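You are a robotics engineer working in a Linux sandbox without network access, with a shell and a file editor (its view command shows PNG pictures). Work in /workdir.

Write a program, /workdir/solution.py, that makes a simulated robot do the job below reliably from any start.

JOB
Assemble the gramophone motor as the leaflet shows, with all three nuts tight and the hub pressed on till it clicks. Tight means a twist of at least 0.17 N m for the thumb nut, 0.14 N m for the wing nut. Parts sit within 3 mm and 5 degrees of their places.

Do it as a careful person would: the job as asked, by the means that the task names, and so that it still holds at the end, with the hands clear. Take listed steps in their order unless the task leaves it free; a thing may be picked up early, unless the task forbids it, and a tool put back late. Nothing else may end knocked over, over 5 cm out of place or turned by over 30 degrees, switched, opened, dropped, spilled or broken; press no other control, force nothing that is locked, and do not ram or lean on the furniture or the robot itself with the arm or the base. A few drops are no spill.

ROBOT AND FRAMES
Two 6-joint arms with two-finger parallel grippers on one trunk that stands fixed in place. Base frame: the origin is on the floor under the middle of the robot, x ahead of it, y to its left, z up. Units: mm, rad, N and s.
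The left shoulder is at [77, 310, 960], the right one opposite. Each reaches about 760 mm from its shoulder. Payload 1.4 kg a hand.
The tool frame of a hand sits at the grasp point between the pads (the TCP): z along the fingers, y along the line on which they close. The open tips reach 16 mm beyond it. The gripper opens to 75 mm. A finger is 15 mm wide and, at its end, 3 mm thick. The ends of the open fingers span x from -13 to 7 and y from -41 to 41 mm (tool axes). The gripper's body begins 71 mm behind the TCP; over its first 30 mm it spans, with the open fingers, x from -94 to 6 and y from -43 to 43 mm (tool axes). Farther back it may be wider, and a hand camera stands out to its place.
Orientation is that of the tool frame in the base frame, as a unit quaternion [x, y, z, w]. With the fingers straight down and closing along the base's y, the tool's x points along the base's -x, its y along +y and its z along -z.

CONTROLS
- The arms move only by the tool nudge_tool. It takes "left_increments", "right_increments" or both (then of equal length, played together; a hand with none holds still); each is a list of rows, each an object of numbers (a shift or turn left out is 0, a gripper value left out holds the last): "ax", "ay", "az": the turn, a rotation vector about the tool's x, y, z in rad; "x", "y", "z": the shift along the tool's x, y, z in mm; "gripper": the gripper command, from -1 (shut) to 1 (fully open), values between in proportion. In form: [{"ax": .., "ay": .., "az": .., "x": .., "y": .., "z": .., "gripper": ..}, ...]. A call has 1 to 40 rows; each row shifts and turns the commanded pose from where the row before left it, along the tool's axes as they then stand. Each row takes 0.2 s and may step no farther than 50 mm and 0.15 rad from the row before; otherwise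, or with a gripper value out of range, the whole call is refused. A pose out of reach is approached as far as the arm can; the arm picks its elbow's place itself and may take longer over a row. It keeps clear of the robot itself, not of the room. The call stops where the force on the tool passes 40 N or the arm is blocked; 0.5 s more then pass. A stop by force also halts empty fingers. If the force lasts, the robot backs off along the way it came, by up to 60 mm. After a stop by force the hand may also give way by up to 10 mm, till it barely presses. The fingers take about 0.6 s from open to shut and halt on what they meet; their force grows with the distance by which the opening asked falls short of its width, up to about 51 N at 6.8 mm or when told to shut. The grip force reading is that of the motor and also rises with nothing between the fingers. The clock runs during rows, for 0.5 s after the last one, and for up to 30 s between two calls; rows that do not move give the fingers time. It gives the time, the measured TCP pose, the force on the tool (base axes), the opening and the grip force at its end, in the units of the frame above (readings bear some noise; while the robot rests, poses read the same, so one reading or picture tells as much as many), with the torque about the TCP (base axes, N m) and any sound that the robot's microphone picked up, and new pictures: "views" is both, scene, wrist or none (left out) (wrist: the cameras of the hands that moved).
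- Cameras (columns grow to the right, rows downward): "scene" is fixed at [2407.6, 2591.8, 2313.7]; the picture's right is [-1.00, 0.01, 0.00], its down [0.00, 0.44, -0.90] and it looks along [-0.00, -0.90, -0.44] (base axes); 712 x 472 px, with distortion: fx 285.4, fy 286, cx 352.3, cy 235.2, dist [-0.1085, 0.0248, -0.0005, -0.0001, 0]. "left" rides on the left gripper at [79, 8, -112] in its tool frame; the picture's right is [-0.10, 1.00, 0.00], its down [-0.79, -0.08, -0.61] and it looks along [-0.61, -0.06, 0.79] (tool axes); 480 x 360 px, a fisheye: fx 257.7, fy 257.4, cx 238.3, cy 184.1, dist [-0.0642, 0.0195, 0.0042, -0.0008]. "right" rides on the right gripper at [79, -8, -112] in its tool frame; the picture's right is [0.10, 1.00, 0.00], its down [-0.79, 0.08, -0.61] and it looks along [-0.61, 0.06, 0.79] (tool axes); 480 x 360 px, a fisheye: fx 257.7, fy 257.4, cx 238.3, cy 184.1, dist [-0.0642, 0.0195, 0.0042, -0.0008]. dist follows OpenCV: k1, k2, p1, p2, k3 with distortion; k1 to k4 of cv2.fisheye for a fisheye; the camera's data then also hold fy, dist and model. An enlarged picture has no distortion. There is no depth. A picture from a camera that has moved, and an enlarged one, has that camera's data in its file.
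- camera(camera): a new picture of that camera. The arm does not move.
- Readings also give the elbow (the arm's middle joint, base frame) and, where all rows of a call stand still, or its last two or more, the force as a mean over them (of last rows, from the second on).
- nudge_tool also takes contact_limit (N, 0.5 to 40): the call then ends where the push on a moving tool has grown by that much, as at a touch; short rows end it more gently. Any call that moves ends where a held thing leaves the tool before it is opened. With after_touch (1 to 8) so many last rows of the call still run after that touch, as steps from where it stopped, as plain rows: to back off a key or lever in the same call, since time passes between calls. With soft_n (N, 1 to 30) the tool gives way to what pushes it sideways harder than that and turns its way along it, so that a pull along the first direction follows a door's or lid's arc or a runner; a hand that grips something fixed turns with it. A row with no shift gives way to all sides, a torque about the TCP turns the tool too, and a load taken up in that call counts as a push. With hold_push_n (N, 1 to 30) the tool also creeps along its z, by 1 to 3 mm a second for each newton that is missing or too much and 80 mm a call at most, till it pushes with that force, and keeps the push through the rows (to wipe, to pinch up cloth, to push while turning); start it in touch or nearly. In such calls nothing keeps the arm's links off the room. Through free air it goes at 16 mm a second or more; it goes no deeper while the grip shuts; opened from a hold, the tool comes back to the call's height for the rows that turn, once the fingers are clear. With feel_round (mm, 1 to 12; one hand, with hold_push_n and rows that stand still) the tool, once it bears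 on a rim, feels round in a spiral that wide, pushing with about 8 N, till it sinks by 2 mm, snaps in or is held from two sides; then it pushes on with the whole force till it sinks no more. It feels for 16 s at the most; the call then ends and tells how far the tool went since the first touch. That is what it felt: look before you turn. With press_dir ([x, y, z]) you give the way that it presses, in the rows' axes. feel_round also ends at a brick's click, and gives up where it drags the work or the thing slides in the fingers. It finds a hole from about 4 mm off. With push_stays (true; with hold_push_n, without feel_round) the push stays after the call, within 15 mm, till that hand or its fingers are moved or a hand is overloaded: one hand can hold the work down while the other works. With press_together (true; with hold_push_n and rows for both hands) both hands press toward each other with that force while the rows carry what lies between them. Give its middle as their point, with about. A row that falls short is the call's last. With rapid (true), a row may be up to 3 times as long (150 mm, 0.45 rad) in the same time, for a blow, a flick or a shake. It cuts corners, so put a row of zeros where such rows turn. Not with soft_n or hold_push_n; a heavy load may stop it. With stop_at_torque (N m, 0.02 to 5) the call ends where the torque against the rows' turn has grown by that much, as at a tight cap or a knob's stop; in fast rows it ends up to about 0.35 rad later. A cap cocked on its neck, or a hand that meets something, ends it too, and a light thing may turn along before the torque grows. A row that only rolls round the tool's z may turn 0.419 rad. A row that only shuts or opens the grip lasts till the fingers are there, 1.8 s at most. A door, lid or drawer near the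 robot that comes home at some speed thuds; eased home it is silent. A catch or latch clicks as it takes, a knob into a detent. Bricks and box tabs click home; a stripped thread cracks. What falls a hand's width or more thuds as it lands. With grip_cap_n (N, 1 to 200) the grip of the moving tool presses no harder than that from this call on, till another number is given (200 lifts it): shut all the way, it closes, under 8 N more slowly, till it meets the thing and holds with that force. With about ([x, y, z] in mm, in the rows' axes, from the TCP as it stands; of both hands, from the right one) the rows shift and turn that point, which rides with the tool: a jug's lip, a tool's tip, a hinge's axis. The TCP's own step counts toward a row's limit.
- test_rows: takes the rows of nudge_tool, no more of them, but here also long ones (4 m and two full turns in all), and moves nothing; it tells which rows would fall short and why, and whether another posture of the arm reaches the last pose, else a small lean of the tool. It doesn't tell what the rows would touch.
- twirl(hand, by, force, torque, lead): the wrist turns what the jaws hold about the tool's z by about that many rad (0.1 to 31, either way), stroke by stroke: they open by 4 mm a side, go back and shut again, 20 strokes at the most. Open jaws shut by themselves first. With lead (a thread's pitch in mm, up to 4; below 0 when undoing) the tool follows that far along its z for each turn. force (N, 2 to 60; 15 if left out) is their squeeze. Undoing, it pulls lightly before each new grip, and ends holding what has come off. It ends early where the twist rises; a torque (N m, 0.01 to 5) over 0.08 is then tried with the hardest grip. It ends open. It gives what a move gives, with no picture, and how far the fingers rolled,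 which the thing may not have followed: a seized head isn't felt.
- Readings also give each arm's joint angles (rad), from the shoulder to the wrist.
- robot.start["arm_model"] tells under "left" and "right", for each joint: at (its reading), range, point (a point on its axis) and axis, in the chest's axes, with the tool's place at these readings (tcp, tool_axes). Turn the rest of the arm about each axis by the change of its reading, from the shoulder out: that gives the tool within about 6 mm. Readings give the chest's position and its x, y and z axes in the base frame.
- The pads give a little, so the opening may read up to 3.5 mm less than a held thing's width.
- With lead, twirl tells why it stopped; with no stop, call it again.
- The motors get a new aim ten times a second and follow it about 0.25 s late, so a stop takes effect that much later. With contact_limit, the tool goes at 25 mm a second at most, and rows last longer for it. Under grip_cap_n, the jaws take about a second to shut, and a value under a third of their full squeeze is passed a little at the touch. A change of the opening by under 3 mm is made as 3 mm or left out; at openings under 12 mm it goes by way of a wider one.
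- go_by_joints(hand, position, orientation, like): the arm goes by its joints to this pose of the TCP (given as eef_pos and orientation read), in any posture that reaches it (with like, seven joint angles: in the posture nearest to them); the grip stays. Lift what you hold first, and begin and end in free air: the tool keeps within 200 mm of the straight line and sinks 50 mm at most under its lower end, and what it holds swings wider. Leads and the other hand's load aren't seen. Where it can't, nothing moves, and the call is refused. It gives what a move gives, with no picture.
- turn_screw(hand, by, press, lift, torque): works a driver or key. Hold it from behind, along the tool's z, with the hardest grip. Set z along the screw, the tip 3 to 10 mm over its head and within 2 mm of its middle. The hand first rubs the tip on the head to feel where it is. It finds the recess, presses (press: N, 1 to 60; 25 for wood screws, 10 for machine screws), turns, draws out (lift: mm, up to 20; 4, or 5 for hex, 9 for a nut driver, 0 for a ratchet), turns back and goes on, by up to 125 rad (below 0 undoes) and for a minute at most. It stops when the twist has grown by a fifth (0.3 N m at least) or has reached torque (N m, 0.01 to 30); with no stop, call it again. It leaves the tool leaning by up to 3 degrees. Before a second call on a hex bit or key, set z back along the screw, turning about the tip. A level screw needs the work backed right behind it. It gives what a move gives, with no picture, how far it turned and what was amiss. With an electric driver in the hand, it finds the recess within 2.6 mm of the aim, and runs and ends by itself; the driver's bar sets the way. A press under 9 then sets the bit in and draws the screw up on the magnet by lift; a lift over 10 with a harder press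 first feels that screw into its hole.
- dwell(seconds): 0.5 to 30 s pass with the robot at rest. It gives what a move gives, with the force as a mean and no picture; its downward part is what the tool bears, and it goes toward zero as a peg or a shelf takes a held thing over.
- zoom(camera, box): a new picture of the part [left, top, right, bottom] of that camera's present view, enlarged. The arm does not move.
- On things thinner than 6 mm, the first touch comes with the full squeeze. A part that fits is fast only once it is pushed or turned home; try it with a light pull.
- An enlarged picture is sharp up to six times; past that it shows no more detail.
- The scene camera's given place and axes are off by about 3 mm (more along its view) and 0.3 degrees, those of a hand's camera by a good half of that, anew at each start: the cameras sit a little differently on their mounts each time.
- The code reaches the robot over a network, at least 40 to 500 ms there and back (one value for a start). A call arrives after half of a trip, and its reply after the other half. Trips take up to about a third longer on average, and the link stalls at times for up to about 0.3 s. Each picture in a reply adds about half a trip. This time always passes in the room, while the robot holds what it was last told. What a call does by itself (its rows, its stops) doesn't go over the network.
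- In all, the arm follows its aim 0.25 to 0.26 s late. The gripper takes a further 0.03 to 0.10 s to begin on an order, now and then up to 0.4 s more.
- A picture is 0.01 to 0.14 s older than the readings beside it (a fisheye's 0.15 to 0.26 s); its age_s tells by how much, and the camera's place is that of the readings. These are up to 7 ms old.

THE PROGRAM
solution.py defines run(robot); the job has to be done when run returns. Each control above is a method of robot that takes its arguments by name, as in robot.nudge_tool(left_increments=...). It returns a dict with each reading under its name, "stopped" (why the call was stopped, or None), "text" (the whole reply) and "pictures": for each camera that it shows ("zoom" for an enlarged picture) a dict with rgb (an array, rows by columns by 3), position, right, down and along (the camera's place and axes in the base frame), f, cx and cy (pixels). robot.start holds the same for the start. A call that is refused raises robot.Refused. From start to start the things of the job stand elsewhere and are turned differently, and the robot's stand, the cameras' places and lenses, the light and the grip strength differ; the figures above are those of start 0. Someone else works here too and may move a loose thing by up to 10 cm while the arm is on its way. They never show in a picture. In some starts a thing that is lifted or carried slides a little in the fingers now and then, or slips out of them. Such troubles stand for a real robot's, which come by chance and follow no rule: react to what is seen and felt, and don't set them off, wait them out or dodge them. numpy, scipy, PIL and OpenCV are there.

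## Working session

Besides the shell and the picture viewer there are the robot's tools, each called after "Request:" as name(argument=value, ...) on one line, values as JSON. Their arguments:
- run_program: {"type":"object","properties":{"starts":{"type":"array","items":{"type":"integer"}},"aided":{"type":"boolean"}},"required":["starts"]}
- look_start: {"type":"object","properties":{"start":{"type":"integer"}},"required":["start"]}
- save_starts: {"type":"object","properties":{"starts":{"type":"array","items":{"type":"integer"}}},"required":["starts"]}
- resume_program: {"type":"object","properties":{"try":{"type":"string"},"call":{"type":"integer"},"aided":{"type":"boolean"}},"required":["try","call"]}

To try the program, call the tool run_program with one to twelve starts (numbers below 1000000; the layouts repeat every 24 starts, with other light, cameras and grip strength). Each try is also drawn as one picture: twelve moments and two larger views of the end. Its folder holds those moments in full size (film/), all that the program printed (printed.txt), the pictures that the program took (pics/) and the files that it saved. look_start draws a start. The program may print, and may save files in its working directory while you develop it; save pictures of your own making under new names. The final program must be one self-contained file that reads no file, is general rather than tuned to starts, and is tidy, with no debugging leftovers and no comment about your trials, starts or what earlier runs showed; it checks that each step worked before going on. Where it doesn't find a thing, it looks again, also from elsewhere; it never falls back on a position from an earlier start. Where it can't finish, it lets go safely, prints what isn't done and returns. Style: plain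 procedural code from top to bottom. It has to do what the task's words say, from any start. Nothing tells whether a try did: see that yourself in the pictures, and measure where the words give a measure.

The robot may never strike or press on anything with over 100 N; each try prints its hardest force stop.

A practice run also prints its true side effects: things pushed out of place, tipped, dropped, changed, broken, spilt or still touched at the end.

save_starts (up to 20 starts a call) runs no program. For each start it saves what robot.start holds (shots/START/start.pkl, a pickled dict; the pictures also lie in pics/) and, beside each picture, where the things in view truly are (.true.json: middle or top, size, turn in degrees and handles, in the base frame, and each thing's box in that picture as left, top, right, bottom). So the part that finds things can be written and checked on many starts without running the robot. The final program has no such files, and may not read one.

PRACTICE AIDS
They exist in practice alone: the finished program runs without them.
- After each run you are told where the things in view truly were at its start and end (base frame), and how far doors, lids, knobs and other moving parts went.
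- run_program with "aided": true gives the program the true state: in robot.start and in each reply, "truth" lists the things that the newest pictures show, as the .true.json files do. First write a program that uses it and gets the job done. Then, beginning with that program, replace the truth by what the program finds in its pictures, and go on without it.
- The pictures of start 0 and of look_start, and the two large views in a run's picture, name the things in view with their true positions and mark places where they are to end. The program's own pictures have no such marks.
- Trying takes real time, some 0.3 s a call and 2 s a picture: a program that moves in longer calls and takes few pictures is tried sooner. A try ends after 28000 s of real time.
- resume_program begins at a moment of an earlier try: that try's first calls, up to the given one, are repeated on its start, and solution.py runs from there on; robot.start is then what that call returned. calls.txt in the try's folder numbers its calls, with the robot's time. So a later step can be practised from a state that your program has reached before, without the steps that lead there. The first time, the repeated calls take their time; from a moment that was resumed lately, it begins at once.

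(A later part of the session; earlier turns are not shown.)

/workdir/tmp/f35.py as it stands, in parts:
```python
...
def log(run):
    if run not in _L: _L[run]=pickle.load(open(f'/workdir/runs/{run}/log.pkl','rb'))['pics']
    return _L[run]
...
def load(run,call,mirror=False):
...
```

```bash
cd /workdir; cat src/80_job.py; cat src/55_finding.py
```

```text
# ---------------------------------------------------------------- the job

def begin(robot):
    job.robot, job.held, job.clicked = robot, None, False
    note_reading(robot.start)
    job.aims = dict(job.read_poses)
    job.mounts = {hand: inv(job.aims[hand]) @ camera_pose(robot.start['pictures'][hand]) for hand in HANDS}
    job.lenses = {hand: dict(robot.start['pictures'][hand], rgb=None, mount=job.mounts[hand]) for hand in HANDS}
    job.parked = {hand: False for hand in HANDS}
    job.first_guess, job.errors, job.sights = shift(-450, 0, -750), np.zeros(54), []
    update_estimate(0)
    parts, stands = make_parts(), make_stands()
    job.parts, job.stands, job.things = list(parts), list(stands), {**parts, **stands}
    for name, m in (('bed', make_bed()), ('board', make_board()), ('unexplored', make_unexplored())):
        job.things[name] = SimpleNamespace(solid=m, pose=np.eye(4), fixed=name == 'bed')


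def make_move(name, move):
    """Takes a part to a stop on the way, or onto its post. Tells whether it was left on the post."""
    if not take(name, move):
        return False
    if move.rest is not None:
        set_down(move.goal)
        let_go(move.rest)
        return False
    job.clicked = False
    if not (put(name, move.goal) or put(name, move.goal)):
        lay_aside()
        return False
    if name == 'hub':
        press_home()
    let_go(move.goal)
    return True


def after_slip(name, move):
    """Frees the hand that has lost a part. Tells whether that was over its post; if not, finds it."""
    thing, held, job.held = job.things[name], job.held, None
    T = tool_pose(held.hand) @ held.pose
    open_and_leave(held.hand, held.width + 9)
    if over_post(thing, T):
        thing.pose = move.goal
    else:
        find_again(name, middle_of(thing.solid, T))
    return over_post(thing, T)


def is_seated(hand, name):
    """Looks at a part that was left on its post, and screws it down if it is a nut."""
    thing = job.things[name]
    height = height_on_post(hand, name)
    if thing.thread and height is not None and height < thing.thread + 3:
        height = height_on_post(screw_down(name), name)
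        if height is None or height > 4.5:
            raise Stuck(f'the {name} is tight, but not seen on its seat')
        return True
    if height is None:
        find_again(name, thing.seat[:3, 3])
        return False
    if name == 'hub' and not job.clicked:
        return False
    return height < 2.5 and (len(thing.likes) > 1 or abs(wrap(heading(thing.pose) - heading(thing.seat))) < 3.5 * DEG)


def fit_part(name):
    """Brings a part to its seat, move by move."""
    thing = job.things[name]
    for attempt in range(20):
        move = plan_move(name)
        if move is None:
            look_again(name, 0.5 * (-1) ** attempt)
            move = plan_move(name)
        if move is None:
            drag(name)
            continue
        try:
            on_post = make_move(name, move)
        except Slipped:
            on_post = after_slip(name, move)
        if on_post and is_seated(move.hand, name):
            thing.pose, thing.fixed = upright_on_seat(thing), True
            return
    raise Stuck(f'the {name} could not be brought to its place')


def run(robot):
    begin(robot)
    troubles = Stuck, Slipped, robot.Refused
    try:
        survey()
        for name in job.parts:
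            fit_part(name)
        print('The motor is assembled.')
    except troubles as trouble:
        print('Stopped:', trouble)
        print('Not done:', ', '.join(name for name in job.parts if not job.things[name].fixed))
    for last_step in [lay_aside] * (job.held is not None) + [lambda: park('left'), lambda: park('right')]:
        try:
            last_step()
        except troubles as trouble:
            job.held = None
            print('While clearing the hands:', trouble)


# ---------------------------------------------------------------- finding things

BENCH = (-182.0, 330.0, -480.0, 480.0)
LOOKOUTS = [(65, -260), (-110, -230), (-110, -30), (140, 80), (170, 280), (10, 270), (-110, 220), (-110, 30),
            (-90, -370), (-90, 370), (140, -90), (200, -330), (90, 400)]
PLATES = ('board', 'bed', 'peg board', 'bridge rest', 'bridge')      # a part may fall on top of these
SURE, LIKELY, POSSIBLE = 0.42, 0.24, 0.15                            # merits of a fit


def find_stand(name):
    """Finds the leaflet, the peg board or the bridge's rest, with the parts that are on it."""
    stand = job.things[name]
    group = joined([(stand.solid, np.eye(4))] + [(job.things[part].solid, T) for part, T in stand.load.items()])
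    x, y, level = stand.region
    guesses = [shift(x + dx, y + dy, level) @ spin(yaw) for dx in (-70, 0, 70) for dy in (-70, 0, 70)
               for yaw in np.arange(-15, 16, 3) * DEG]
    for turn, dx, dy in ((0, 0, 0), (0.5, -40, 0), (-0.5, 0, 60), (0, -60, -60)):
        look_over(stand.hand, stand.lookout[0] + dx, stand.lookout[1] + dy, turn, stand.lookout[2])
        view = wide_look(stand.hand)
        spread, blockers = (20, 20, 3, 0.01, 0.01, 0.1), [(assembly(), np.eye(4))]
        found = [grounded_at(view, T, level) for T in sweep(view, group, guesses, 50, 2.5, blockers)[:6]]
        result = best_fit([view], group, found, spread, search=6, blockers=blockers)
        result = fit([view], group, grounded_at(view, result.pose, level), spread, search=3, blockers=blockers)
        if result.score > 0.4:
            stand.pose = grounded_at(view, result.pose, level)
            for part, T in stand.load.items():
                job.things[part].pose = stand.pose @ T
            return True
    return False


def grounded_at(view, T, level):
    """The upright pose on a level that looks most like T."""
    return pose(p=on_level(view, project(view, T[:3, 3]), level)) @ spin(heading(T))


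def known_shapes(margin, without=(), plates=True):
    """The things whose place is known, swollen by a margin; with their flat tops or without."""
    shapes = []
    for name, thing in job.things.items():
        if thing.pose is not None and name not in ('board', *without):
            m = swollen(thing.solid, margin)
            m.hulls = m.hulls[1:] if name in PLATES and not plates else m.hulls
            shapes.append((m, thing.pose))
    return shapes


def odd_spots(view, on_plates):
    """Places on the bench that show edges of more than one direction and are not a known thing's,
    the plainest first."""
    step = 2.0
    grid = np.stack(np.meshgrid(np.arange(*BENCH[:2], step), np.arange(*BENCH[2:], step), BOARD_TOP, indexing='ij'), -1)[:, :, 0]
    pixels = project(view, grid).astype(np.float32)
    free = (np.linalg.norm(grid - view.camera[:3, 3], axis=2) < 430) & (cv2.remap(view.keep, pixels, None, cv2.INTER_NEAREST) > 0)
    free[free] = in_sight(view, grid[free], known_shapes(3, plates=not on_plates))
    free = cv2.erode(free.astype(np.uint8), np.ones((5, 5)))
    plan = cv2.remap(np.log(view.smooth + 30), pixels, None, cv2.INTER_LINEAR)
    gx, gy = (cv2.Sobel(plan, -1, dx, 1 - dx, scale=0.125) * free[..., None] for dx in (1, 0))
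    xx, xy, yy = (cv2.GaussianBlur(product.sum(2), (0, 0), 4) for product in (gx * gx, gx * gy, gy * gy))
    odd = np.sqrt(np.maximum((xx + yy) / 2 - np.hypot((xx - yy) / 2, xy), 0))
    peaks = (odd == cv2.dilate(odd, np.ones((13, 13)))) & (odd > 0.07)
    corners = np.vstack([on_level(view, project(view, apply(T, corners_of(m))), BOARD_TOP) for m, T in standing_things()])
    apart = np.linalg.norm(grid[peaks][:, None] - corners, axis=2).min(1)
    return grid[peaks][np.argsort(-odd[peaks] * np.clip(apart / 20, 0.3, 1))]


def floors_for(names):
    """Two reliefs of the other things: a part that lies on them keeps over the first and meets the second."""
    return [relief(standing_things(['unexplored', *names]), margin) for margin in (-7, 4)]


def way_to_floor(m, T, ray, floors):
    """How far the solid has to move along the ray to neither stick in the floor nor hang over it."""
    steps = np.arange(-60, 60, 0.5)
    points = apply(T, np.vstack([corners_of(m), m.edges[::8, POINT]])) + steps[:, None, None] * ray
    steps = steps[(clearance(floors[0], points) > -0.3) & (clearance(floors[1], points) < 0.3)]
    return min(steps, key=abs, default=60.0)


def nearest_like(thing, A, B):
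    """Of the poses in which a part looks as at A, the one that is turned least from B."""
    A = max((A @ like for like in thing.likes), key=lambda T: np.trace(T[:3, :3].T @ B[:3, :3]))
    return pose(turn_onto(B[:3, 2], A[:3, 2]) @ B[:3, :3], A[:3, 3]) if is_round(thing) else A


def alike(thing, A, B, distance, angle):
    if np.linalg.norm(middle_of(thing.solid, A) - middle_of(thing.solid, B)) > distance:
        return False
    return np.linalg.norm(untwist(nearest_like(thing, A, B) @ inv(B))[3:]) < angle


def candidates(view, name, middle, any_way, floors):
    """Poses around a point in which the part's outline suits the picture: as it was last seen and as
    it lies on a level floor or, with any_way, tipped over a step and turned any way."""
    thing, blockers, found = job.things[name], blockers_of(name), []
    m, ray, size = thing.solid, unit(middle - view.camera[:3, 3]), size_of(thing.solid)

    def add(turns, count, **options):
        poses = [pose(R, middle - middle_of(m, pose(R))) for R in turns]
        poses = sweep(view, m, poses, 14 + size / 3, size / 55, blockers, **options)
        found.extend(islice((T for T in poses if not any(alike(thing, T, other, 5, 0.25) for other in found)), count))

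    if not any_way:
        if thing.pose is not None:
            add([thing.pose[:3, :3]], 1)
        for side, _ in rests(name):
            count = 1 if is_round(thing) and abs(side[2]) > 0.99 else int(max(36, size / 2))
            add([rot(2 * np.pi * i / count * UP) @ turn_onto(side, -UP) for i in range(count)], 1)
        return found
    around = spokes(np.arange(24) * np.pi / 12)
    uphill = level_under(floors[1], middle + (size / 3 + 14) * around) @ around
    if is_round(thing) and np.linalg.norm(uphill) > 10:
        for flat in (0, np.pi):
            add([rot((flat + tilt) * unit(np.cross(uphill, UP))) for tilt in np.arange(10, 70, 4) * DEG], 2)
    if is_round(thing):
        sides = spokes(np.arange(0.1, np.pi, 0.17))[:, [1, 2, 0]]
    else:
        levels = (np.arange(120) + 0.5) / 60 - 1
        sides = spokes(np.arange(120) * 2.4) * np.sqrt(1 - levels ** 2)[:, None] + np.outer(levels, UP)
    add([turn_onto(side, -ray) for side in sides], 3 if is_round(thing) else 5, rolls=np.arange(30) * np.pi / 15)
    return found


def rested(view, name, T, floors):
    """Fits of a part near the pose T: as it is, and settled on a side. The merit counts how likely it lies so."""
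    thing, blockers, results = job.things[name], blockers_of(name), []
    m, middle, side = thing.solid, middle_of(thing.solid, T), settled(thing, -T[2, :3])
    ray, uneven = unit(middle - view.camera[:3, 3]), np.ptp(level_under(floors[1], apply(T, corners_of(m)))) > 5
    ways = [(T, 0.15, -0.05 if uneven else -0.2)]
    if angle_between(side, -T[2, :3]) < 0.5:
        flat = turned(T, turn_onto(T[:3, :3] @ side, -UP), middle)
        shaky = not any(slant > 0 and same_side(thing, side, rest) for rest, slant in rests(name))
        ways.append((flat, 0.01, -0.08 * shaky) if abs(side[2]) > 0.99 else (flat, 0.03, -0.02 - 0.08 * shaky))
    for start, tilt, bonus in ways:
        result = fit([view], m, start, (8, 8, 8, tilt, tilt, 0.2), search=1.5, blockers=blockers)
        step = way_to_floor(m, result.pose, ray, floors)
        result.pose, result.name = pose(p=(step - np.clip(0.4 * step, -2, 2)) * ray) @ result.pose, name
        result.merit = result.score + bonus - 0.03 * (T[2, 2] < -0.5) - (step / 45) ** 2
        results.append(result)
    return results


def without_others(view, names):
    """The view without the other known things, except where one of the named parts was seen before them."""
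    coarse = np.indices(np.array(view.keep.shape[::-1]) // 4).reshape(2, -1).T * 4 + 1.5
    ends = on_level(view, coarse, TABLE_TOP - 5)
    clear = in_sight(view, ends, known_shapes(2, names, plates=False))
    for thing in (job.things[name] for name in names):
        if thing.pose is not None:
            clear |= in_sight(view, ends) & behind(view, swollen(thing.solid, 10), thing.pose, ends)
    clear = cv2.resize(clear.reshape(view.keep.shape[1] // 4, -1).T.astype(np.float32), view.keep.shape[::-1])
    return SimpleNamespace(**{**vars(view), 'keep': view.keep * clear})


def recognise(view, names, spot):
    """The best fit of any of the named parts that lies at the spot, or None.
    A fit counts for less where it leaves edges close around it unexplained."""
    eye, floors, results = view.camera[:3, 3], floors_for(names), []
    longest = max(42, *(job.things[name].longest + 12 for name in names))
    view, pixels = without_lines(without_others(view, names), longest / pixel_size(view, spot))
    marks = on_level(view, pixels, TABLE_TOP - 5)
    marks = marks[in_sight(view, marks, known_shapes(4, names))]
    sight_line = on_level(view, project(view, spot), np.arange(min(eye[2] - 60, 120), TABLE_TOP, -1.0)[:, None])
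    for any_way in (False, True):
        for name in names:
            m = job.things[name].solid
            middle = sight_line[np.argmax(sight_line[:, 2] - level_under(floors[0], sight_line) < min(size_of(m) / 6, 15))]
            for T in candidates(view, name, middle, any_way, floors):
                rough = fit([view], m, T, (10, 10, 8, 0.3, 0.3, 0.3), search=size_of(m) / 25, blockers=blockers_of(name))
                for result in rested(view, name, rough.pose, floors) if rough.score > 0.2 else []:
                    inner, outer = (behind(view, swollen(m, by), result.pose, marks) for by in (3.5, 14))
                    result.merit -= 0.6 * (outer & ~inner).sum() / (outer.sum() + 20)
                    result.middle = middle_of(m, result.pose)
                    if not any(touches(other, apply(inv(at), [result.middle]), 2) for other, at in known_shapes(0, names)):
                        results.append(result)
        if any(result.merit > SURE + 0.06 for result in results):
            break
    return max(results, key=lambda result: result.merit, default=None)


def identify(hand, names, spot):
    """Looks closely at a spot. Gives the fit of the named part that may lie there, or None."""
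    result = recognise(look(hand, spot, max(size_of(job.things[name].solid) for name in names) + 45), names, spot)
    return result if result is not None and result.merit > POSSIBLE else None


def nearer_hand(x, y):
    return min(HANDS, key=lambda hand: np.hypot(*apply(job.bases[hand], shoulder(hand))[:2] - (x, y)))


def second_look(names, point, turn):
    """Looks at a point from close by, turned so far from the arm's direction. Gives what is seen, or None."""
    hand = nearer_hand(*point[:2])
    look_over(hand, *point[:2], turn * HANDS[hand], 200)
    result = identify(hand, names, point)
    return result if result is not None and result.merit > LIKELY else None


def search(names, lookouts, on_plates):
    """Looks for loose parts from one lookout after another, and then from other sides. What is not
    plain at first sight is looked at again."""
    for turn, distance in ((0, 290), (0.7, 250), (-0.7, 250)):
        looked_at = np.zeros((0, 3))
        for x, y in lookouts:
            hand, doubts = nearer_hand(x, y), []
            look_over(hand, x, y, turn, distance)
            view = wide_look(hand)
            for spot in odd_spots(view, on_plates)[:8]:
                fresh = (np.linalg.norm(looked_at - spot, axis=1) < 14).sum() < 2
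                if unknown(names) and fresh and in_sight(view, spot[None], known_shapes(8, plates=not on_plates))[0]:
                    looked_at, result = np.vstack([looked_at, spot]), identify(hand, unknown(names), spot)
                    if result is not None and result.merit > SURE:
                        job.things[result.name].pose = result.pose
                    elif result is not None and all(np.linalg.norm(result.middle - other.middle) > 15 for other in doubts):
                        doubts.append(result)
            for doubt in sorted(doubts, key=lambda doubt: -doubt.merit):
                if unknown(names) and not any(touches(m, apply(inv(T), [doubt.middle]), 2) for m, T in known_shapes(0)):
                    result = second_look(unknown(names), doubt.middle, 0.6 - turn)
                    if result is not None and (result.merit > SURE or np.linalg.norm(result.middle - doubt.middle) < 15):
                        job.things[result.name].pose = result.pose
            if not unknown(names):
                return
    raise Stuck('not found: ' + ', '.join(unknown(names)))


def unknown(names):
    return [name for name in names if job.things[name].pose is None]


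def stand_of(name):
    return next((stand for stand in job.stands if name in job.things[stand].load), None)


def find_again(name, point):
    """Finds a part that is missed, beginning around the point where it was last known to be."""
    thing, stand = job.things[name], stand_of(name)
    if stand is not None:
        before = job.things[stand].pose
        if find_stand(stand) and np.linalg.norm(untwist(inv(before) @ job.things[stand].pose) * [1, 1, 1, 0, 0, 100]) > 12:
            return
        del job.things[stand].load[name]
    thing.pose = None
    around = [point[:2] + way for way in ((0, 0), (-70, 0), (0, 80), (0, -80))]
    search([name], around + sorted(LOOKOUTS, key=lambda place: np.linalg.norm(place - point[:2])), on_plates=True)


def look_again(name, turn):
    """Makes sure of how a part lies, from another side."""
    thing = job.things[name]
    middle = middle_of(thing.solid, thing.pose)
    result = second_look([name], middle, turn)
    if result is None:
        find_again(name, middle)
    else:
        thing.pose = result.pose


def survey():
    """Learns the arms' errors and where everything lies."""
    for hand in HANDS:
        calibrate(hand)
        for name in job.stands:
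            if job.things[name].hand == hand and not find_stand(name):
                raise Stuck(f'the {name} was not found')
    search(unknown(job.parts), LOOKOUTS, on_plates=False)
    del job.things['unexplored']
    left, right = job.things['left thumb nut'], job.things['right thumb nut']
    left.pose, right.pose = sorted([left.pose, right.pose], key=lambda T: -T[1, 3])
```

```bash
cd /workdir; cat src/60_grips.py
```

```text
# ---------------------------------------------------------------- the parts, and how they can be held

ANY_TURN = [spin(angle) for angle in np.arange(24) * np.pi / 12]
LEAN_STEP, LEAN_STEPS = 5 * DEG, 72


def part(m, weight, seat, rise, grips, likes=ANY_TURN, thread=0.0, tight=0.0):
    """seat is where it belongs and rise how far above that it meets its post. likes are the motions that
    leave it the same. A nut slides down till thread mm over its seat, and is tightened to tight N m."""
    longest = np.ptp(corners_of(m), axis=0)[2 if len(likes) > 1 else 1:].max()
    centre = np.average([lump.mean(0) for lump in m.lumps], 0, [ConvexHull(lump).volume for lump in m.lumps])
    planes = ConvexHull(corners_of(m) - centre).equations
    return SimpleNamespace(solid=m, pose=None, fixed=False, weight=weight, seat=seat, rise=rise, grips=grips,
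                           likes=likes, thread=thread, tight=tight, longest=longest, centre=centre, failures=[],
                           faces=planes[:, :3] / -planes[:, 3:])


def is_round(thing):
    return len(thing.likes) > 2


def round_grip(level, width, bite, cost=0.0):
    """bite is how far the tips reach past the grip's centre."""
    return [SimpleNamespace(centre=(0, 0, level), turn=np.eye(3), width=width, bite=bite, cost=cost)]


def flat_grip(centres, closing, width, bite, cost=0.0):
    """closing is the part's direction along which the fingers close."""
    return [SimpleNamespace(centre=centre, turn=turn_onto((0, 1, 0), way * np.array(closing)), width=width, bite=bite, cost=cost)
            for centre in centres for way in (1, -1)]


def make_parts():
    """The parts in the leaflet's order."""
    pillar, nut, one_way = round_grip(46, 16, 14), round_grip(9, 23.4, 6), [np.eye(4)]
    either_end = ANY_TURN + [pose(rot([np.pi, 0, 0]), (0, 0, 62)) @ T for T in ANY_TURN]
    return {
        'barrel': part(make_barrel(), 3.6, shift(0, ARBOR, WASHER_TOP), 87, round_grip(24, 58, 8) + round_grip(2, 72, 6, 3)),
        'spindle': part(make_spindle(), 0.5, shift(0, BUSH, PLATE_TOP), 20,
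                        round_grip(74, 6.9, 14) + round_grip(42, 17, 5, 1.5)),
        'second wheel': part(make_second_wheel(), 1.4, shift(0, WHEEL_POST, WASHER_TOP), 67,
                             round_grip(50, 17.7, 6) + round_grip(18, 12.6, 6, 1.5) + round_grip(38, 55, 6, 2)),
        'governor': part(make_governor(), 0.75, shift(0, GOVERNOR_POST, WASHER_TOP), 67,
                         round_grip(54, 32, 9) + round_grip(8, 10, 5, 1.5)),
        'brake': part(make_brake(), 0.5, shift(BRAKE_X, np.mean(BRAKE_PINS), PLATE_TOP), 9,
                      flat_grip([(-2, 0, 47)], (0, 1, 0), 13.6, 11) + flat_grip([(0.5, 0, 32)], (1, 0, 0), 12.6, 6, 1.5), one_way),
        'left pillar': part(make_pillar(), 0.75, shift(0, STUD, PLATE_TOP), 87, pillar, either_end),
        'right pillar': part(make_pillar(), 0.75, shift(0, -STUD, PLATE_TOP), 87, pillar, either_end),
        'bridge': part(make_bridge(), 2.0, shift(0, 0, BRIDGE_LEVEL), 28, flat_grip([(0, 0, 4)], (1, 0, 0), 40, 7), one_way),
        'left thumb nut': part(make_thumb_nut(), 0.3, shift(0, STUD, BRIDGE_TOP), 17, nut, thread=6, tight=0.3),
        'right thumb nut': part(make_thumb_nut(), 0.3, shift(0, -STUD, BRIDGE_TOP), 17, nut, thread=6, tight=0.3),
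        'pawl': part(make_pawl(), 0.1, shift(*PAWL_PIN, BRIDGE_TOP) @ spin(167 * DEG), 11,
                     flat_grip([(1, 0, 6)], (0, 1, 0), 10.9, 4) + flat_grip([(7.6, -0.7, 5)], (1, -0.1, 0), 26.2, 4, 1)
                     + flat_grip([(14, 0.5, 6)], (0, 1, 0), 7, 4, 2.5) + flat_grip([(1, 0, 5), (13, 0.5, 5)], UP, 10, 3, 2)
                     + flat_grip([(7.6, -0.7, 1.5), (7.6, -0.7, 8.5), (7.3, -3.7, 5), (7.9, 2.3, 5)], (1, -0.1, 0), 26.2, 4, 3)
                     + flat_grip([(7, 1.2, 1.5), (7, 1.2, 5), (7, 1.2, 8.5)], (1, 0.18, 0), 25.6, 4, 3), one_way),
        'ratchet': part(make_ratchet(), 0.4, shift(0, ARBOR, BRIDGE_TOP), 19, round_grip(5, 37.5, 4)),
        'wing nut': part(make_wing_nut(), 0.2, shift(0, ARBOR, BRIDGE_TOP + 8), 11,
                         flat_grip([(0, 0, 14)], (0, 1, 0), 41.8, 7) + flat_grip([(5.5, 0, 5.75)], UP, 11.5, 3, 2)
                         + flat_grip([(0, 0, 14)], (0.14, 1, 0), 41.8, 7, 0.1) + flat_grip([(0, 0, 14)], (-0.14, 1, 0), 41.8, 7, 0.1),
                         [spin(0), spin(np.pi)], thread=6, tight=0.25),
        'hub': part(make_hub(), 0.8, shift(0, BUSH, 94), 12, round_grip(17, 48, 7) + round_grip(5, 21.6, 4, 1.5)),
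    }


def make_stands():
    """What else stands on the bench: in which region, which hand looks for it from where, and what is on it."""
    def stand(m, region, hand, lookout, load):
        return SimpleNamespace(solid=m, pose=None, fixed=False, region=region, hand=hand, lookout=lookout, load=load)

    return {'bridge rest': stand(make_bridge_rest(), (0, 270, BOARD_TOP), 'left', (10, 270, 290), {'bridge': shift(0, 0, 10)}),
            'leaflet': stand(make_leaflet(), (220, 0, TABLE_TOP), 'left', (400, 60, 450), {}),
            'peg board': stand(make_peg_board(), (50, -270, BOARD_TOP), 'right', (65, -260, 290),
                               {name: shift(x, y, 8) for name, (x, y) in PEGS.items()})}


def settled(thing, side):
    """The side on which a part comes to rest when it is let go with the given side down."""
    for _ in range(12):
        side = unit(thing.faces[(thing.faces @ side).argmax()])
    return side


def same_side(thing, a, b):
    if is_round(thing):
        return any(abs(angle_between(T[:3, :3] @ a, UP) - angle_between(b, UP)) < 0.1 for T in thing.likes[::24])
    return any(angle_between(T[:3, :3] @ a, b) < 0.35 for T in thing.likes)


@lru_cache(maxsize=None)
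def rests(name):
    """The sides on which a part lies firmly, each with the slant, in steps, from which it falls back onto it."""
    thing, found = job.things[name], []
    for face in thing.faces[np.argsort(-np.linalg.norm(thing.faces, axis=1))]:
        side = settled(thing, face)
        if not any(same_side(thing, side, other) for other, _ in found):
            around = spokes(np.arange(8) * np.pi / 4) @ turn_onto(UP, side).T
            firm = [all(same_side(thing, settled(thing, rot(axis * (steps + 1.5) * LEAN_STEP) @ side), side) for axis in around)
                    for steps in range(7)]
            found.append((side, (firm + [False]).index(False) - 1))
    return [(side, slant) for side, slant in found if slant >= 0]


def grip_pose(grip, lean, bite):
    """The tool's pose in the part's frame; lean counts in steps."""
    return pose(grip.turn @ downward(0, lean * LEAN_STEP), grip.centre) @ shift(0, 0, bite - TIP)


def touches(m, points, margin):
    x, y, radius, z0, z1 = m.rods.T
    inside = ((np.hypot(points[:, :1] - x, points[:, 1:2] - y) < radius + margin)
              & (points[:, 2:] > z0 - margin) & (points[:, 2:] < z1 + margin)).any()
    return inside or any(((points @ planes[:, :3].T + planes[:, 3]) < margin).all(1).any() for planes in m.hulls)


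@lru_cache(maxsize=None)
def own_grips(name):
    """The (grip, lean) in which the hand keeps clear of the part itself, with the tool's pose."""
    thing = job.things[name]
    every = [(number, lean, grip_pose(grip, lean, grip.bite)) for number, grip in enumerate(thing.grips)
             for lean in range(LEAN_STEPS)]
    return [(number, lean, G) for number, lean, G in every
            if not touches(thing.solid, apply(G, hand_points(thing.grips[number].width + 3)), 0.5)]


def reliefs(name):
    """The relief of all but one part: with a narrow margin, and with a comfortable one."""
    return [relief(standing_things([name]), margin) for margin in (2, 7)]


def headroom(T, points, heights):
    """How high the hand is over the things; only its tips may come close."""
    return clearance(heights, apply(T, points) - np.outer(np.clip((TIP - 4 - points[:, 2]) / 4, 0, 4), UP))


def strain(hand, T, rise, weight):
    """How awkward it is for the arm to carry a weight up and down from a pose; infinite if it cannot."""
    low = joints_for(hand, T)
    if room_in_joints(low) < 0.03:
        return np.inf
    high = joints_for(hand, shift(0, 0, rise) @ T)
    room = min(room_in_joints(low), room_in_joints(high), JOINT_HIGH[3] - high[3] - 0.02 * weight)
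    if room < 0.03:
        return np.inf
    return 0.08 / room + 0.15 * low[5] ** 2 + 0.5 * (low[4] - np.pi / 2) ** 2


def ways_to_hold(name, poses, rise, slack, maps, most_slant=0.6, hands=HANDS):
    """For each (hand, grip, lean), the easiest way to hold the part at one of the poses, with the
    fingers slack mm wider than it and the line on which they close nearly level."""
    thing, ways, ups = job.things[name], {}, np.array([T[2, :3] for T in poses])
    for number, lean, G in own_grips(name):
        grip = thing.grips[number]
        points = hand_points(min(grip.width + slack, FULL_GAP))
        tip_slopes, slants, steepnesses = (-ups @ G[:3, :3]).T
        for i in np.flatnonzero((steepnesses > np.cos(68 * DEG)) & (abs(slants) < most_slant)):
            costs = {hand: strain(hand, poses[i] @ G, rise, thing.weight) for hand in hands}
            if min(costs.values()) == np.inf:
                continue
            lift = max(0, 0.5 - headroom(poses[i] @ G, points, maps[0]))
            if lift > grip.bite * steepnesses[i] + 6 * abs(tip_slopes[i]) - 2.5:
                continue
            tool = shift(0, 0, lift) @ poses[i] @ G
            cost = (grip.cost + 4 * (1 - steepnesses[i]) + 8 * max(0, tip_slopes[i] - 0.65) + abs(slants[i]) + 0.15 * lift
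                    + np.clip(-headroom(tool, points, maps[1]) / 4, 0, 1)
                    + sum(np.linalg.norm(untwist(inv(failed) @ tool) / [30, 30, 30, 0.4, 0.4, 0.4]) < 1 for failed in thing.failures))
            for hand in hands:
                key = hand, number, lean
                if cost + costs[hand] < (ways[key].cost if key in ways else np.inf) and not near_trunk(hand, tool, points):
                    ways[key] = SimpleNamespace(cost=cost + costs[hand], pose=poses[i], up=tool[2, :3], lift=lift, rest=None)
    return ways


def best_move(name, picks, puts):
    """The cheapest grip that suits both ends, or None."""
    shared = [key for key in picks if key in puts]
    if not shared:
        return None
    hand, number, lean = key = min(shared, key=lambda key: picks[key].cost + puts[key].cost)
    pick, put, grip = picks[key], puts[key], job.things[name].grips[number]
    away = pick.lift * pick.up + max(0, put.lift - pick.lift * pick.up @ put.up) * put.up
    return SimpleNamespace(hand=hand, cost=pick.cost + put.cost, start=pick.pose, goal=put.pose, rest=put.rest,
                           grip=grip_pose(grip, lean, grip.bite) @ pose(p=away), centre=grip.centre,
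                           width=grip.width, bite=grip.bite)


def poses_like(thing, T):
    """The poses in which a part lies as at T; those of a round part include some with a level y axis."""
    if is_round(thing):
        x, y, z = T[:3, 2]
        T = pose(rot(np.arctan2(y, x) * UP) @ rot([0, np.arctan2(np.hypot(x, y), z), 0]), T[:3, 3])
    return [T @ like for like in thing.likes]


def seat_poses(thing):
    return [thing.seat @ turn for turn in (ANY_TURN if len(thing.likes) > 1 else thing.likes)]


def lowered(m, T, level):
    """The pose, moved up or down till the solid stands on that level."""
    return shift(0, 0, level - apply(T, corners_of(m))[:, 2].min()) @ T


def free_spots(radius, heights):
    """Roomy places on the board: one between the arms, and one before the left and the right arm."""
    room = cv2.distanceTransform((abs(heights - BOARD_TOP) < 1).astype(np.uint8), cv2.DIST_L2, 5) * CELL - radius
    places = np.indices(CELLS).transpose(1, 2, 0) * CELL + CORNER
    spots = []
    for y in (0, 260, -260):
        worth = np.minimum(room, 45) - 0.25 * np.linalg.norm(places - apply(job.bases['left'], (370, y, 750))[:2], axis=2)
        spots.append(places[np.unravel_index(np.where(room > 6, worth, worth - 1000).argmax(), CELLS)])
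    return spots


def stops_for(name, maps):
    """Where and how the part could be set down on the way to be gripped anew: the ways to hold it
    there, and by how many steps it may be set down aslant."""
    thing, stops = job.things[name], []
    for (x, y), hands in zip(free_spots(size_of(thing.solid) / 3, maps[0]), (HANDS, ['left'], ['right'])):
        for side, slant in rests(name):
            T = pose(turn_onto(side, -UP))
            T = lowered(thing.solid, pose(p=-middle_of(thing.solid, T)) @ T, BOARD_TOP)
            for turn in ANY_TURN[::24 if is_round(thing) and abs(side[2]) > 0.99 else 2]:
                poses = poses_like(thing, shift(x, y, 0) @ turn @ T)
                stops.append((ways_to_hold(name, poses, 45, 12, maps, 0.2, hands), slant))
    return stops


def with_set_downs(name, puts, stops):
    """Adds to the ways of putting the part those that set it down at a stop from which it can go on."""
    thing, more = job.things[name], dict(puts)
    for ways, most in stops:
        onward = best_move(name, ways, puts)
        for (hand, number, lean), way in ways.items() if onward else ():
            grip = thing.grips[number]
            for slant in range(-most, most + 1):
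                key = hand, number, (lean + slant) % LEAN_STEPS
                cost = way.cost + onward.cost + 2 + 2 / (most + 1) + 0.2 * abs(slant) + 2 * (slant / (most + 1)) ** 2
                if key not in more or cost < more[key].cost:
                    T = way.pose @ grip_pose(grip, lean, TIP) @ inv(grip_pose(grip, lean + slant, TIP))
                    more[key] = SimpleNamespace(cost=cost, pose=T, up=way.up, lift=way.lift, rest=way.pose)
    return more


def on_floor(name, T):
    """The pose, moved up or down till the part lies on what is under it."""
    return shift(0, 0, np.clip(way_to_floor(job.things[name].solid, T, UP, floors_for([name])), -15, 15)) @ T


def plan_move(name):
    """The next move that brings the part nearer to its seat: straight there, or to a stop on the way."""
    thing, maps = job.things[name], reliefs(name)
    picks = ways_to_hold(name, poses_like(thing, thing.pose if is_raised(name) else on_floor(name, thing.pose)), 45, 12, maps)
    puts = ways_to_hold(name, seat_poses(thing), thing.rise + 14, 8, maps)
    move = best_move(name, picks, puts)
    if picks and (move is None or move.cost > 5):
        stops = stops_for(name, maps)
        for _ in range(4):
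            puts = with_set_downs(name, puts, stops)
        move = best_move(name, picks, puts)
    return move


def ways_to_drag(name, maps):
    """Level shifts that take a part over free ground to where it can be gripped, the best first."""
    thing, ways = job.things[name], []
    corners = apply(thing.pose, corners_of(thing.solid))
    for length, direction in product((15, 30, 55, 85), spokes(np.arange(8) * np.pi / 4)):
        path = corners + np.linspace(8, length, 8)[:, None, None] * direction
        if path[..., 0].min() > BENCH[0] and level_under(maps[0], path).max() < corners[:, 2].min() + 4:
            there = on_floor(name, pose(p=length * direction) @ thing.pose)
            picks = ways_to_hold(name, poses_like(thing, there), 45, 12, maps)
            ways += [(min(pick.cost for pick in picks.values()) + length / 100, length * direction)] if picks else []
    return [way for _, way in sorted(ways, key=lambda way: way[0])]


def plan_drag(name):
    """How the shut fingertips can bear on a part and draw it to a better place, or None."""
    thing, maps, points, plans = job.things[name], reliefs(name), hand_points(0.0), []
    top, tips = apply(thing.pose, thing.centre), points[points[:, 2] == TIP]
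    top[2] = level_under(relief([(thing.solid, thing.pose)], 2), top)
    leans = 0, 0.35, 0.6, 0.75, 0.85, 0.95, 1, 1.05
    for way in ways_to_drag(name, maps):
        for hand, turn, lean, roll in product(HANDS, np.linspace(-1.2, 1.2, 5), leans, (0, -1.2, 1.2, -1.57, 1.57)):
            R = downward(bearing(hand, top) + turn, lean) @ rot([0, 0, roll])
            lowest = tips[tips @ R[2] < (tips @ R[2]).min() + 0.5].mean(0)
            ends = [pose(R, top - R @ lowest + share * way) for share in (0, 1)]
            cost = max(strain(hand, T, 35, 0) for T in ends) + 2 * lean
            if cost < np.inf and all(headroom(T, points, maps[0]) > 0 and not near_trunk(hand, T, points) for T in ends):
                plans.append(SimpleNamespace(cost=cost, hand=hand, tool=ends[0], way=way))
        if plans:
            break
    return min(plans, key=lambda plan: plan.cost, default=None)
```

```bash
cd /workdir; cat tmp/wn.py; python3 tmp/wn.py 037 038 | cut -c1-230
```

```text
import re,glob,sys,numpy as np
for f in sorted(sum([glob.glob(f'runs/{r}_start*/printed.txt') for r in sys.argv[1:]],[])):
    on=False; out=[]; z=None
    for l in open(f):
        if 'PLAN' in l:
            on='wing nut' in l and 'SEAT' in l
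            if on: lean=re.search(r'(left|right) cost \S+ leans (\S+) (\S+)',l); out.append(f'[{lean[1][0]}{lean[3]}]')
        if not on: continue
        m=re.search(r'steer .* z (\S+) slack (\S+)',l)
        if m: z=float(m[1]); sl=float(m[2])
        m=re.search(r'touch_down (\w+) goal \[(.*)\]',l)
        if m: out.append(f"{'ON' if m[1]=='True' else 'x'}{z-float(m[2].split()[2]):.1f}/{sl:.0f}")
        m=re.search(r'held wing nut .* tilt (\d+) TRUE \[(.*?)\] d \[(.*?)\].*tilt (\d+)',l)
        if m: t=np.array(m[2].split(),float)-[0,50,104.5]; d=np.array(m[3].split(),float); out.append(('' if t[2]>20 else f"({t[0]:.0f},{t[1]:.0f},{t[2]:.0f}t{m[4]})")); last=d; pend=True
        m=re.search(r'bed_offset .* moved \[(.*?)\]',l)
        if m and out and len(out)>=2 and out[-1]=='' : b=np.array(m[1].split(),float)[:3]; out[-1]='err'+str((last+b).round(1)).replace('  ',' ').replace('[ ','[').replace(' ',',')
        m=re.search(r'HEIGHT wing nut (\S+) .*TRUE \[(.*?)\].*tilt (\d+)',l)
        if m: t=np.array(m[2].split(),float)-[0,50,104.5]; out.append(f"H{m[1]}=({t[0]:.0f},{t[1]:.0f},{t[2]:.0f}t{m[3]})"); on=False
    print(f[5:16].replace('_start',' '),' '.join(out))
037 49 [l-45] err[-0.4,0.1,1.,] x9.1/14 (-2,-2,12t1) ON7.7/12 H8.5=(0,0,8t0)
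037 50 [r-45] [l-45] err[0.,-0.5,2.1] ON5.9/7 H7.6=(0,0,8t0)
037 51 [l-50] [l-45] err[0.3,-0.1,2.3] ON6.4/7 H7.7=(0,0,8t0)
037 54 [l-50] [l-50] [l-50] [l-50] (0,1,20t1) ON7.5/13 H7.5=(0,0,8t0)
037 55 [r-45] err[0.3,0.1,1.6] ON7.5/5 H7.8=(0,0,8t0)
037 56 [l-45] err[-0.3,-1.3,1.1] x8.9/14 (-2,-2,12t3) x11.7/7 (-1,-3,12t3) x10.7/8 (1,-1,12t3) x8.3/14 (-1,0,10t5) x11.8/7 (-1,-1,12t3) x10.5/4 (-2,-1,12t3) x10.0/8 (1,0,10t3) x11.7/8 (2,1,12t3) ON7.6/14 H7.4=(0,0,8t0)
037 57 [l-45] [l-45] err[-0.1,-0.1,1.6] x8.3/18 (-1,-2,12t2) x11.1/9 (-1,-2,12t2) ON7.2/13 H8.2=(0,0,8t0)
037 61 [l60] [l-45] err[-0.8,-0.4,3.2] ON6.3/4 H7.6=(0,0,8t0)
037 63 [l-45] [l-45] err[0.3,-0.8,1.5] ON7.4/8 H7.2=(0,0,8t0)
037 66 [l50] [l-50] [l10] err[-0.8,1.4,0.9] x9.7/6 (-2,2,12t0) x10.5/4 (1,1,12t1) ON7.7/-0 H7.6=(0,0,8t0)
037 68 [r-45] err[-0.5,0.9,1.7] ON6.9/17 H7.0=(0,0,8t0)
037 69 [l-45] (0,5,18t2) x10.2/9 (1,-1,12t2) ON7.9/6 H5.3=(0,0,8t0)
038 72 [l-55] err[0.6,-1.3,2.7] ON7.8/23 HNone=(8,-18,2t12)
038 76 [l65] err[0.2,-0.5,-0.4] ON7.7/14 H8.5=(0,0,8t0)
038 77 [r-40] [r-40] err[-0.1,0.,,1.2] ON6.2/8 H8.4=(0,0,8t0)
038 78 [l-45] err[-0.4,-0.2,1.2] x8.1/14 (-1,-1,12t1) ON7.7/11 H7.4=(0,0,8t0)
038 79 [r-45] err[-0.1,0.,,0.5] ON7.3/7 H8.9=(0,0,8t0)
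038 80 [l-45] [l-45] err[-0.2,-0.5,1.3] ON7.2/10 H8.1=(0,0,8t0)
038 81 [l-45] [l-45] err[-0.7,-1.4,2.3] ON6.3/7 H8.6=(0,0,8t0)
038 82 [l-45] err[0.3,-0.8,1.1] x8.8/14 (-1,-2,12t0) x10.0/14 (-1,-2,12t0) ON7.5/6 H8.5=(0,0,8t0)
038 83 [l60] err[0.2,0.2,-1.1] x8.2/21 (0,0,10t3) x12.3/13 (6,-5,12t2) x10.9/8 (0,-3,12t2) x10.7/9 (-2,1,12t2) x10.4/11 (-3,2,12t2) x10.1/11 (-3,3,12t2) x10.2/13 (-4,1,12t2) x10.2/12 (-2,0,12t2) ON0.8/-1 HNone=(-50,35,-80t90) [l-4
038 84 [l-45] err[0.2,0.2,0.7] ON7.2/7 H8.1=(0,0,8t0)
038 86 [l-45] [l-45] err[-0.2,-0.6,2.,] ON6.8/10 H8.1=(0,0,8t0)
038 93 [r-50] err[-1.7,0.1,5.2] ON5.0/5 H0.9=(-4,2,10t8)
```

```bash
cd /workdir; grep -h "HEIGHT pawl" runs/03[78]_start*/printed.txt | sed 's/.*HEIGHT pawl//' | cut -c1-140; for d in runs/038_start*; do tail -30 $d/printed.txt | grep -h "END pawl\|pawl" | tail -1 | cut -c1-150; done; sed -n 120,194p src/devhook.py
```

```text
 0.5 score 0.57 [ 3.2 25.6 91.5] head 167 tilt 0 TRUE [ 4. 24. 91.] d [ 1. -2. -0.] yaw -90.0 tilt 0
 -0.8 score 0.58 [ 4.4 25.  90.2] head 166 tilt 0 TRUE [ 4. 23. 91.] d [-0. -2.  1.] yaw -91.0 tilt 0
 -0.7 score 0.55 [ 4.4 25.8 90.3] head 167 tilt 0 TRUE [ 4. 24. 91.] d [-0. -2.  1.] yaw -90.0 tilt 0
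 -0.8 score 0.51 [ 4.5 25.5 90.3] head 166 tilt 0 TRUE [ 4. 24. 91.] d [-0. -1.  1.] yaw -90.0 tilt 0
 -1.0 score 0.57 [ 4.1 24.6 90. ] head 169 tilt 0 TRUE [ 4. 23. 91.] d [-0. -2.  1.] yaw -88.0 tilt 0
 -1.1 score 0.59 [ 3.7 25.1 89.9] head 168 tilt 0 TRUE [ 4. 24. 91.] d [ 0. -1.  1.] yaw -89.0 tilt 0
 -0.6 score 0.53 [ 4.6 25.1 90.4] head 167 tilt 0 TRUE [ 4. 24. 91.] d [-1. -1.  1.] yaw -89.0 tilt 0
 -0.8 score 0.67 [ 4.3 25.5 90.2] head 167 tilt 0 TRUE [ 4. 25. 91.] d [-0. -0.  1.] yaw -90.0 tilt 0
 -2.0 score 0.56 [ 4.1 25.5 89.1] head 167 tilt 0 TRUE [ 3. 24. 91.] d [-1. -1.  2.] yaw -90.0 tilt 0
 -0.8 score 0.56 [ 4.2 25.7 90.3] head 167 tilt 0 TRUE [ 4. 24. 91.] d [-0. -2.  1.] yaw -90.0 tilt 0
 -0.9 score 0.62 [ 4.  24.6 90.1] head 169 tilt 0 TRUE [ 4. 23. 91.] d [ 0. -2.  1.] yaw -87.0 tilt 0
 -0.7 score 0.56 [ 4.2 25.6 90.4] head 167 tilt 0 TRUE [ 3. 24. 91.] d [-1. -2.  1.] yaw -90.0 tilt 0
 -1.7 score 0.52 [ 4.2 24.7 89.3] head 169 tilt 0 TRUE [ 4. 24. 91.] d [-0. -1.  2.] yaw -88.0 tilt 0
 -1.0 score 0.58 [ 3.9 25.7 90. ] head 168 tilt 0 TRUE [ 3. 24. 91.] d [-1. -2.  1.] yaw -89.0 tilt 0
 -1.1 score 0.57 [ 4.2 25.3 89.9] head 166 tilt 1 TRUE [ 3. 24. 91.] d [-1. -1.  1.] yaw -91.0 tilt 0
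 -0.9 score 0.52 [ 4.4 25.4 90.2] head 166 tilt 1 TRUE [ 4. 24. 91.] d [-0. -1.  1.] yaw -91.0 tilt 0
 -0.7 score 0.53 [ 3.9 24.3 90.4] head 169 tilt 0 TRUE [ 4. 23. 91.] d [ 0. -1.  1.] yaw -88.0 tilt 0
 -2.3 score 0.57 [ 2.5 25.3 88.8] head 167 tilt 0 TRUE [ 3. 23. 91.] d [ 0. -2.  2.] yaw -90.0 tilt 0
 -0.5 score 0.60 [ 3.3 25.3 90.5] head 166 tilt 0 TRUE [ 4. 24. 91.] d [ 1. -1.  0.] yaw -91.0 tilt 0
 -0.4 score 0.57 [ 3.7 26.  90.6] head 167 tilt 1 TRUE [ 4. 24. 91.] d [ 0. -2.  0.] yaw -90.0 tilt 0
 0.4 score 0.49 [ 4.1 25.  91.4] head 168 tilt 0 TRUE [ 4. 24. 91.] d [-0. -1. -0.] yaw -90.0 tilt 0
 -0.5 score 0.54 [ 3.9 24.9 90.5] head 171 tilt 1 TRUE [ 3. 23. 91.] d [-1. -2.  0.] yaw -86.0 tilt 0
 -0.6 score 0.58 [ 3.9 24.8 90.4] head 168 tilt 0 TRUE [ 3. 23. 91.] d [-1. -2.  1.] yaw -89.0 tilt 0
    n = overlay(v, [(m, job.held.pose)], 'held ' + job.held.name)
    say(f'  ov{n} held', job.held.name, res, f'score {score_at(v, m, job.held.pose):.2f} moved', mm_deg(untwist(job.held.pose @ inv(before), np.array([0, 0, 10.]))).round(1), 'gap', gap_of(job.held.hand), pose_text(job.held.name, DEV.view.tool @ job.held.pose))
    return res
_recognise = recognise
def recognise(*a, **k):
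    DEV.result = _recognise(*a, **k); return DEV.result
def _after_identify(res, hand, names, spot, *a, **k):
    r = DEV.result
    n = overlay(DEV.view, [(job.things[r.name].solid, r.pose)] if r else [], f'id {r and r.name} {r and round(r.merit, 2)}')
    say(f'  ov{n} identify', hand, names if len(names) < 3 else len(names), spot, '->', res is not None, f'({r.name} merit {r.merit:.2f} score {r.score:.2f} {pose_text(r.name, r.pose)})' if r else '')
wrapfn('identify', _after_identify)
def _after_spots(res, view, on_plates):
    n = overlay(view, [(t.solid, t.pose) for k, t in job.things.items() if t.pose is not None and k not in ('board', 'unexplored')], 'spots', marks=res[:12])
    say(f'ov{n} spots', [tuple(map(int, p[:2])) for p in res[:12]])
wrapfn('odd_spots', _after_spots)
def _after_stand(res, name):
    v, m, T, r, bl = DEV.fit
    say(f'ov{overlay(v, [(m, r.pose)], name)} stand', name, res, f'score {r.score:.2f}', pose_text(name))
wrapfn('find_stand', _after_stand)
def _after_height(res, hand, name):
    th = job.things[name]; place = DEV.bed @ th.pose; bl = blockers_of(name)
    say(f'  ov{overlay(DEV.view, [(th.solid, place)], "height " + name, blockers=bl)} HEIGHT', name, res and round(res, 1), f'score {score_at(DEV.view, th.solid, place, bl):.2f}', pose_text(name))
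wrapfn('height_on_post', _after_height)
wrapfn('bed_offset', lambda r, *a, **k: setattr(DEV, 'bed', r))
def _after_plan(mv, name):
    if mv is None: return say('PLAN', name, 'NONE', pose_text(name))
    lean = lambda T: round(np.degrees(np.arctan2(-(T @ mv.grip)[2, 0], -(T @ mv.grip)[2, 2])))
    say('PLAN', name, mv.hand, f'cost {mv.cost:.1f} leans', lean(mv.start), lean(mv.goal), 'from', middle_of(job.things[name].solid, mv.start), 'to', 'SEAT' if mv.rest is None else pose_text(name, mv.rest).split('TRUE')[0])
wrapfn('plan_move', _after_plan)
wrapfn('plan_turning', lambda p, name: say('TURN', name, p.hand, f'reach {p.reach/DEG:.0f}'))
def _after_swing(res, plan, end, step, gap, **k):
    h = plan.hand; goal = plan.bed @ turned(plan.middle, rot(plan.angle * UP), plan.axis)
    say(f'    swing to {end/DEG:.0f} at {plan.angle/DEG:.0f} gap {gap:.1f}/{gap_of(h)} grip {job.reading[h+"_gripper_force"]} stop {res} miss', mm_deg(miss_of(h, goal)).round(1), 'Tz', job.reading[h + '_wrist_torque'][2], 'Fz', F(h)[2])
wrapfn('swing', _after_swing)
wrapfn('wiggle', lambda r, h, *a: say(f'    wiggled z {tool_pose(h)[2,3]:.1f} slack {slack(h):.1f}'))
wrapfn('lower', lambda r, *a: say(f'  lowered, height {r:.1f}'))
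wrapfn('touch_down', lambda r, *a: say('  touch_down', r, 'goal', a[0][:3,3]))
wrapfn('press_home', lambda r: say('  pressed', job.clicked, F(job.held.hand)))
wrapfn('after_slip', lambda r, name, mv: say('AFTER SLIP', name, r))
def before(name, fn):
    g = globals()
    if name not in g: return
    f = g[name]
    def w(*a, **k):
        fn(*a, **k); return f(*a, **k)
    g[name] = w
before('find_again', lambda name, point: say('FIND', name, point))
before('drag', lambda name, *a: say('RAKE', name, pose_text(name)))
wrapfn('plan_drag', lambda p, name: say('  drag plan', p and (p.hand, p.way, p.cost, p.tool[:3, 2], p.tool[:3, 0])))
wrapfn('drag', lambda r, name: say('  dragged', pose_text(name)))
before('lay_aside', lambda *a: say('ASIDE', job.held.name))
wrapfn('survey', lambda r: checkpoint('survey'))
wrapfn('calibrate', lambda r, h: checkpoint('cal_' + h))
wrapfn('fit_part', lambda r, name: checkpoint(name))
_run, _begin, _survey, _fit_part = run, begin, survey, fit_part
def run(robot):
    try:
        _run(Spy(robot))
    except Exception:
        traceback.print_exc(file=sys.stdout)
    finally:
        dump()
def begin(robot):
    restore(robot, STATE) if 'STATE' in globals() else _begin(robot)
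def survey():
    if 'unexplored' in job.things: _survey()
def fit_part(name):
    if job.things[name].fixed: return
    try:
        _fit_part(name)
    except Stuck as e:
        if name not in ('pawl', 'ratchet', 'wing nut', 'left thumb nut', 'right thumb nut'): raise
        print('SKIPPED', name, e)
        if job.held is not None: lay_aside()
    if name == globals().get('LAST'): raise Stuck('dev stop')
```

```bash
cd /workdir; python3 - <<'E'
import pickle,glob
for f in sorted(glob.glob('runs/03[78]_start*/log.pkl')):
    L=pickle.load(open(f,'rb')); seq=[]
    for p in L['pics']:
        if p['poses']['pawl'][1]:
            for t in p['truth']:
                if t['name']=='pawl' and (not seq or seq[-1][1]!=t['yaw']): seq.append((p['call'],t['yaw']))
    print(f[5:16],seq)
E
tmp/g 038_start72 455 500 "HEIGHT|FIND|identify|spots" 170 | head -12; cat tmp/t35.py
```

```text
037_start49 [(455, -90.0)]
037_start50 [(426, -91.0), (563, -90.0)]
037_start51 [(438, -90.0)]
037_start54 []
037_start55 []
037_start56 [(441, -90.0), (587, -91.0)]
037_start57 [(430, -88.0)]
037_start61 [(426, -89.0)]
037_start63 [(412, -89.0)]
037_start66 [(432, -90.0)]
037_start68 [(412, -90.0)]
037_start69 [(445, -90.0)]
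038_start72 [(415, -87.0)]
038_start76 [(501, -90.0)]
038_start77 [(563, -88.0)]
038_start78 [(463, -89.0)]
038_start79 [(562, -91.0)]
038_start80 [(561, -91.0)]
038_start81 [(429, -88.0)]
038_start82 [(426, -90.0)]
038_start83 [(416, -91.0)]
038_start84 [(560, -90.0)]
038_start86 [(470, -90.0)]
038_start93 [(487, -89.0)]
[464] ov146 HEIGHT wing nut None score 0.04 [1. 49.5 104.9] head 42 tilt 0 d [7. -17. 1.] yaw 132.0 tilt 12
[464] FIND wing nut [0. 50. 94.]
[466] ov147 spots [(86, -52), (-48, 116), (62, 114), (-46, -134), (-18, 188), (200, 204)]
[467] ov148 id left -> False (wing nut merit 0.09 score 0.12 [-51.3 104.3 18.2] head -87 tilt 88 d [59. -72. 88.] yaw 132.0 tilt 12)
[468] ov149 id left -> True (wing nut merit 0.23 score 0.39 [42. 109.1 21.3] head 154 tilt 120 d [-34. -77. 85.] yaw 132.0 tilt 12)
[469] ov150 id left -> False (wing nut merit -0.41 score 0.34 [-49.8 -86. 22. ] head -58 tilt 90 d [58. 118. 84.] yaw 132.0 tilt 12)
[470] ov151 id left -> True (wing nut merit 0.19 score 0.24 [-7.8 180.3 13.2] head -16 tilt 80 d [16. -148. 93.] yaw 132.0 tilt 12)
[471] ov152 id left -> False 
[475] ov153 id left -> True (wing nut merit 0.20 score 0.22 [38.9 111.3 22.2] head 178 tilt 90 d [-31. -79. 84.] yaw 132.0 tilt 12)
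[478] ov154 id left -> False 
[480] ov155 spots [(154, 138), (-48, 118), (-12, 188), (62, 116)]
[481] ov156 id left -> False (wing nut merit 0.05 score 0.19 [140.1 122.8 11.2] head -172 tilt 55 d [-132. -91. 95.] yaw 132.0 tilt 12)
exec(open('/workdir/tmp/f35.py').read())
for run in sys.argv[1:]:
    run,_,only=run.partition(':'); only=[int(x) for x in only.split(',')] if only else None
    run='035_start'+run if '_' not in run else run
    for call,spot,old in ids(run):
        if only and call not in only: continue
        view=load(run,call); names=unknown(job.parts)
        if not names: names=[min(job.parts,key=lambda n:np.linalg.norm(middle_of(job.things[n].solid,job.things[n].pose)-spot))]
        if 'right thumb nut' in names and 'left thumb nut' in names: names.remove('right thumb nut')
        t=time.time(); r=recognise(view,names,spot); t=time.time()-t
        o=re.match(r'(.*?) \((.*?) merit (\S+)',old)
        print(run[-2:],call,len(names),f'{t:.0f}s', 'None' if r is None else f'{r.name} merit {r.merit:.2f} sc {r.score:.2f} {r.middle.round(0)} h {heading(r.pose)/DEG:.0f} t {angle_between(r.pose[:3,2],UP)/DEG:.0f} '+truth_of(view,r.name,r.middle),'| old',(o[2],o[3]) if o else None,flush=True)
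```

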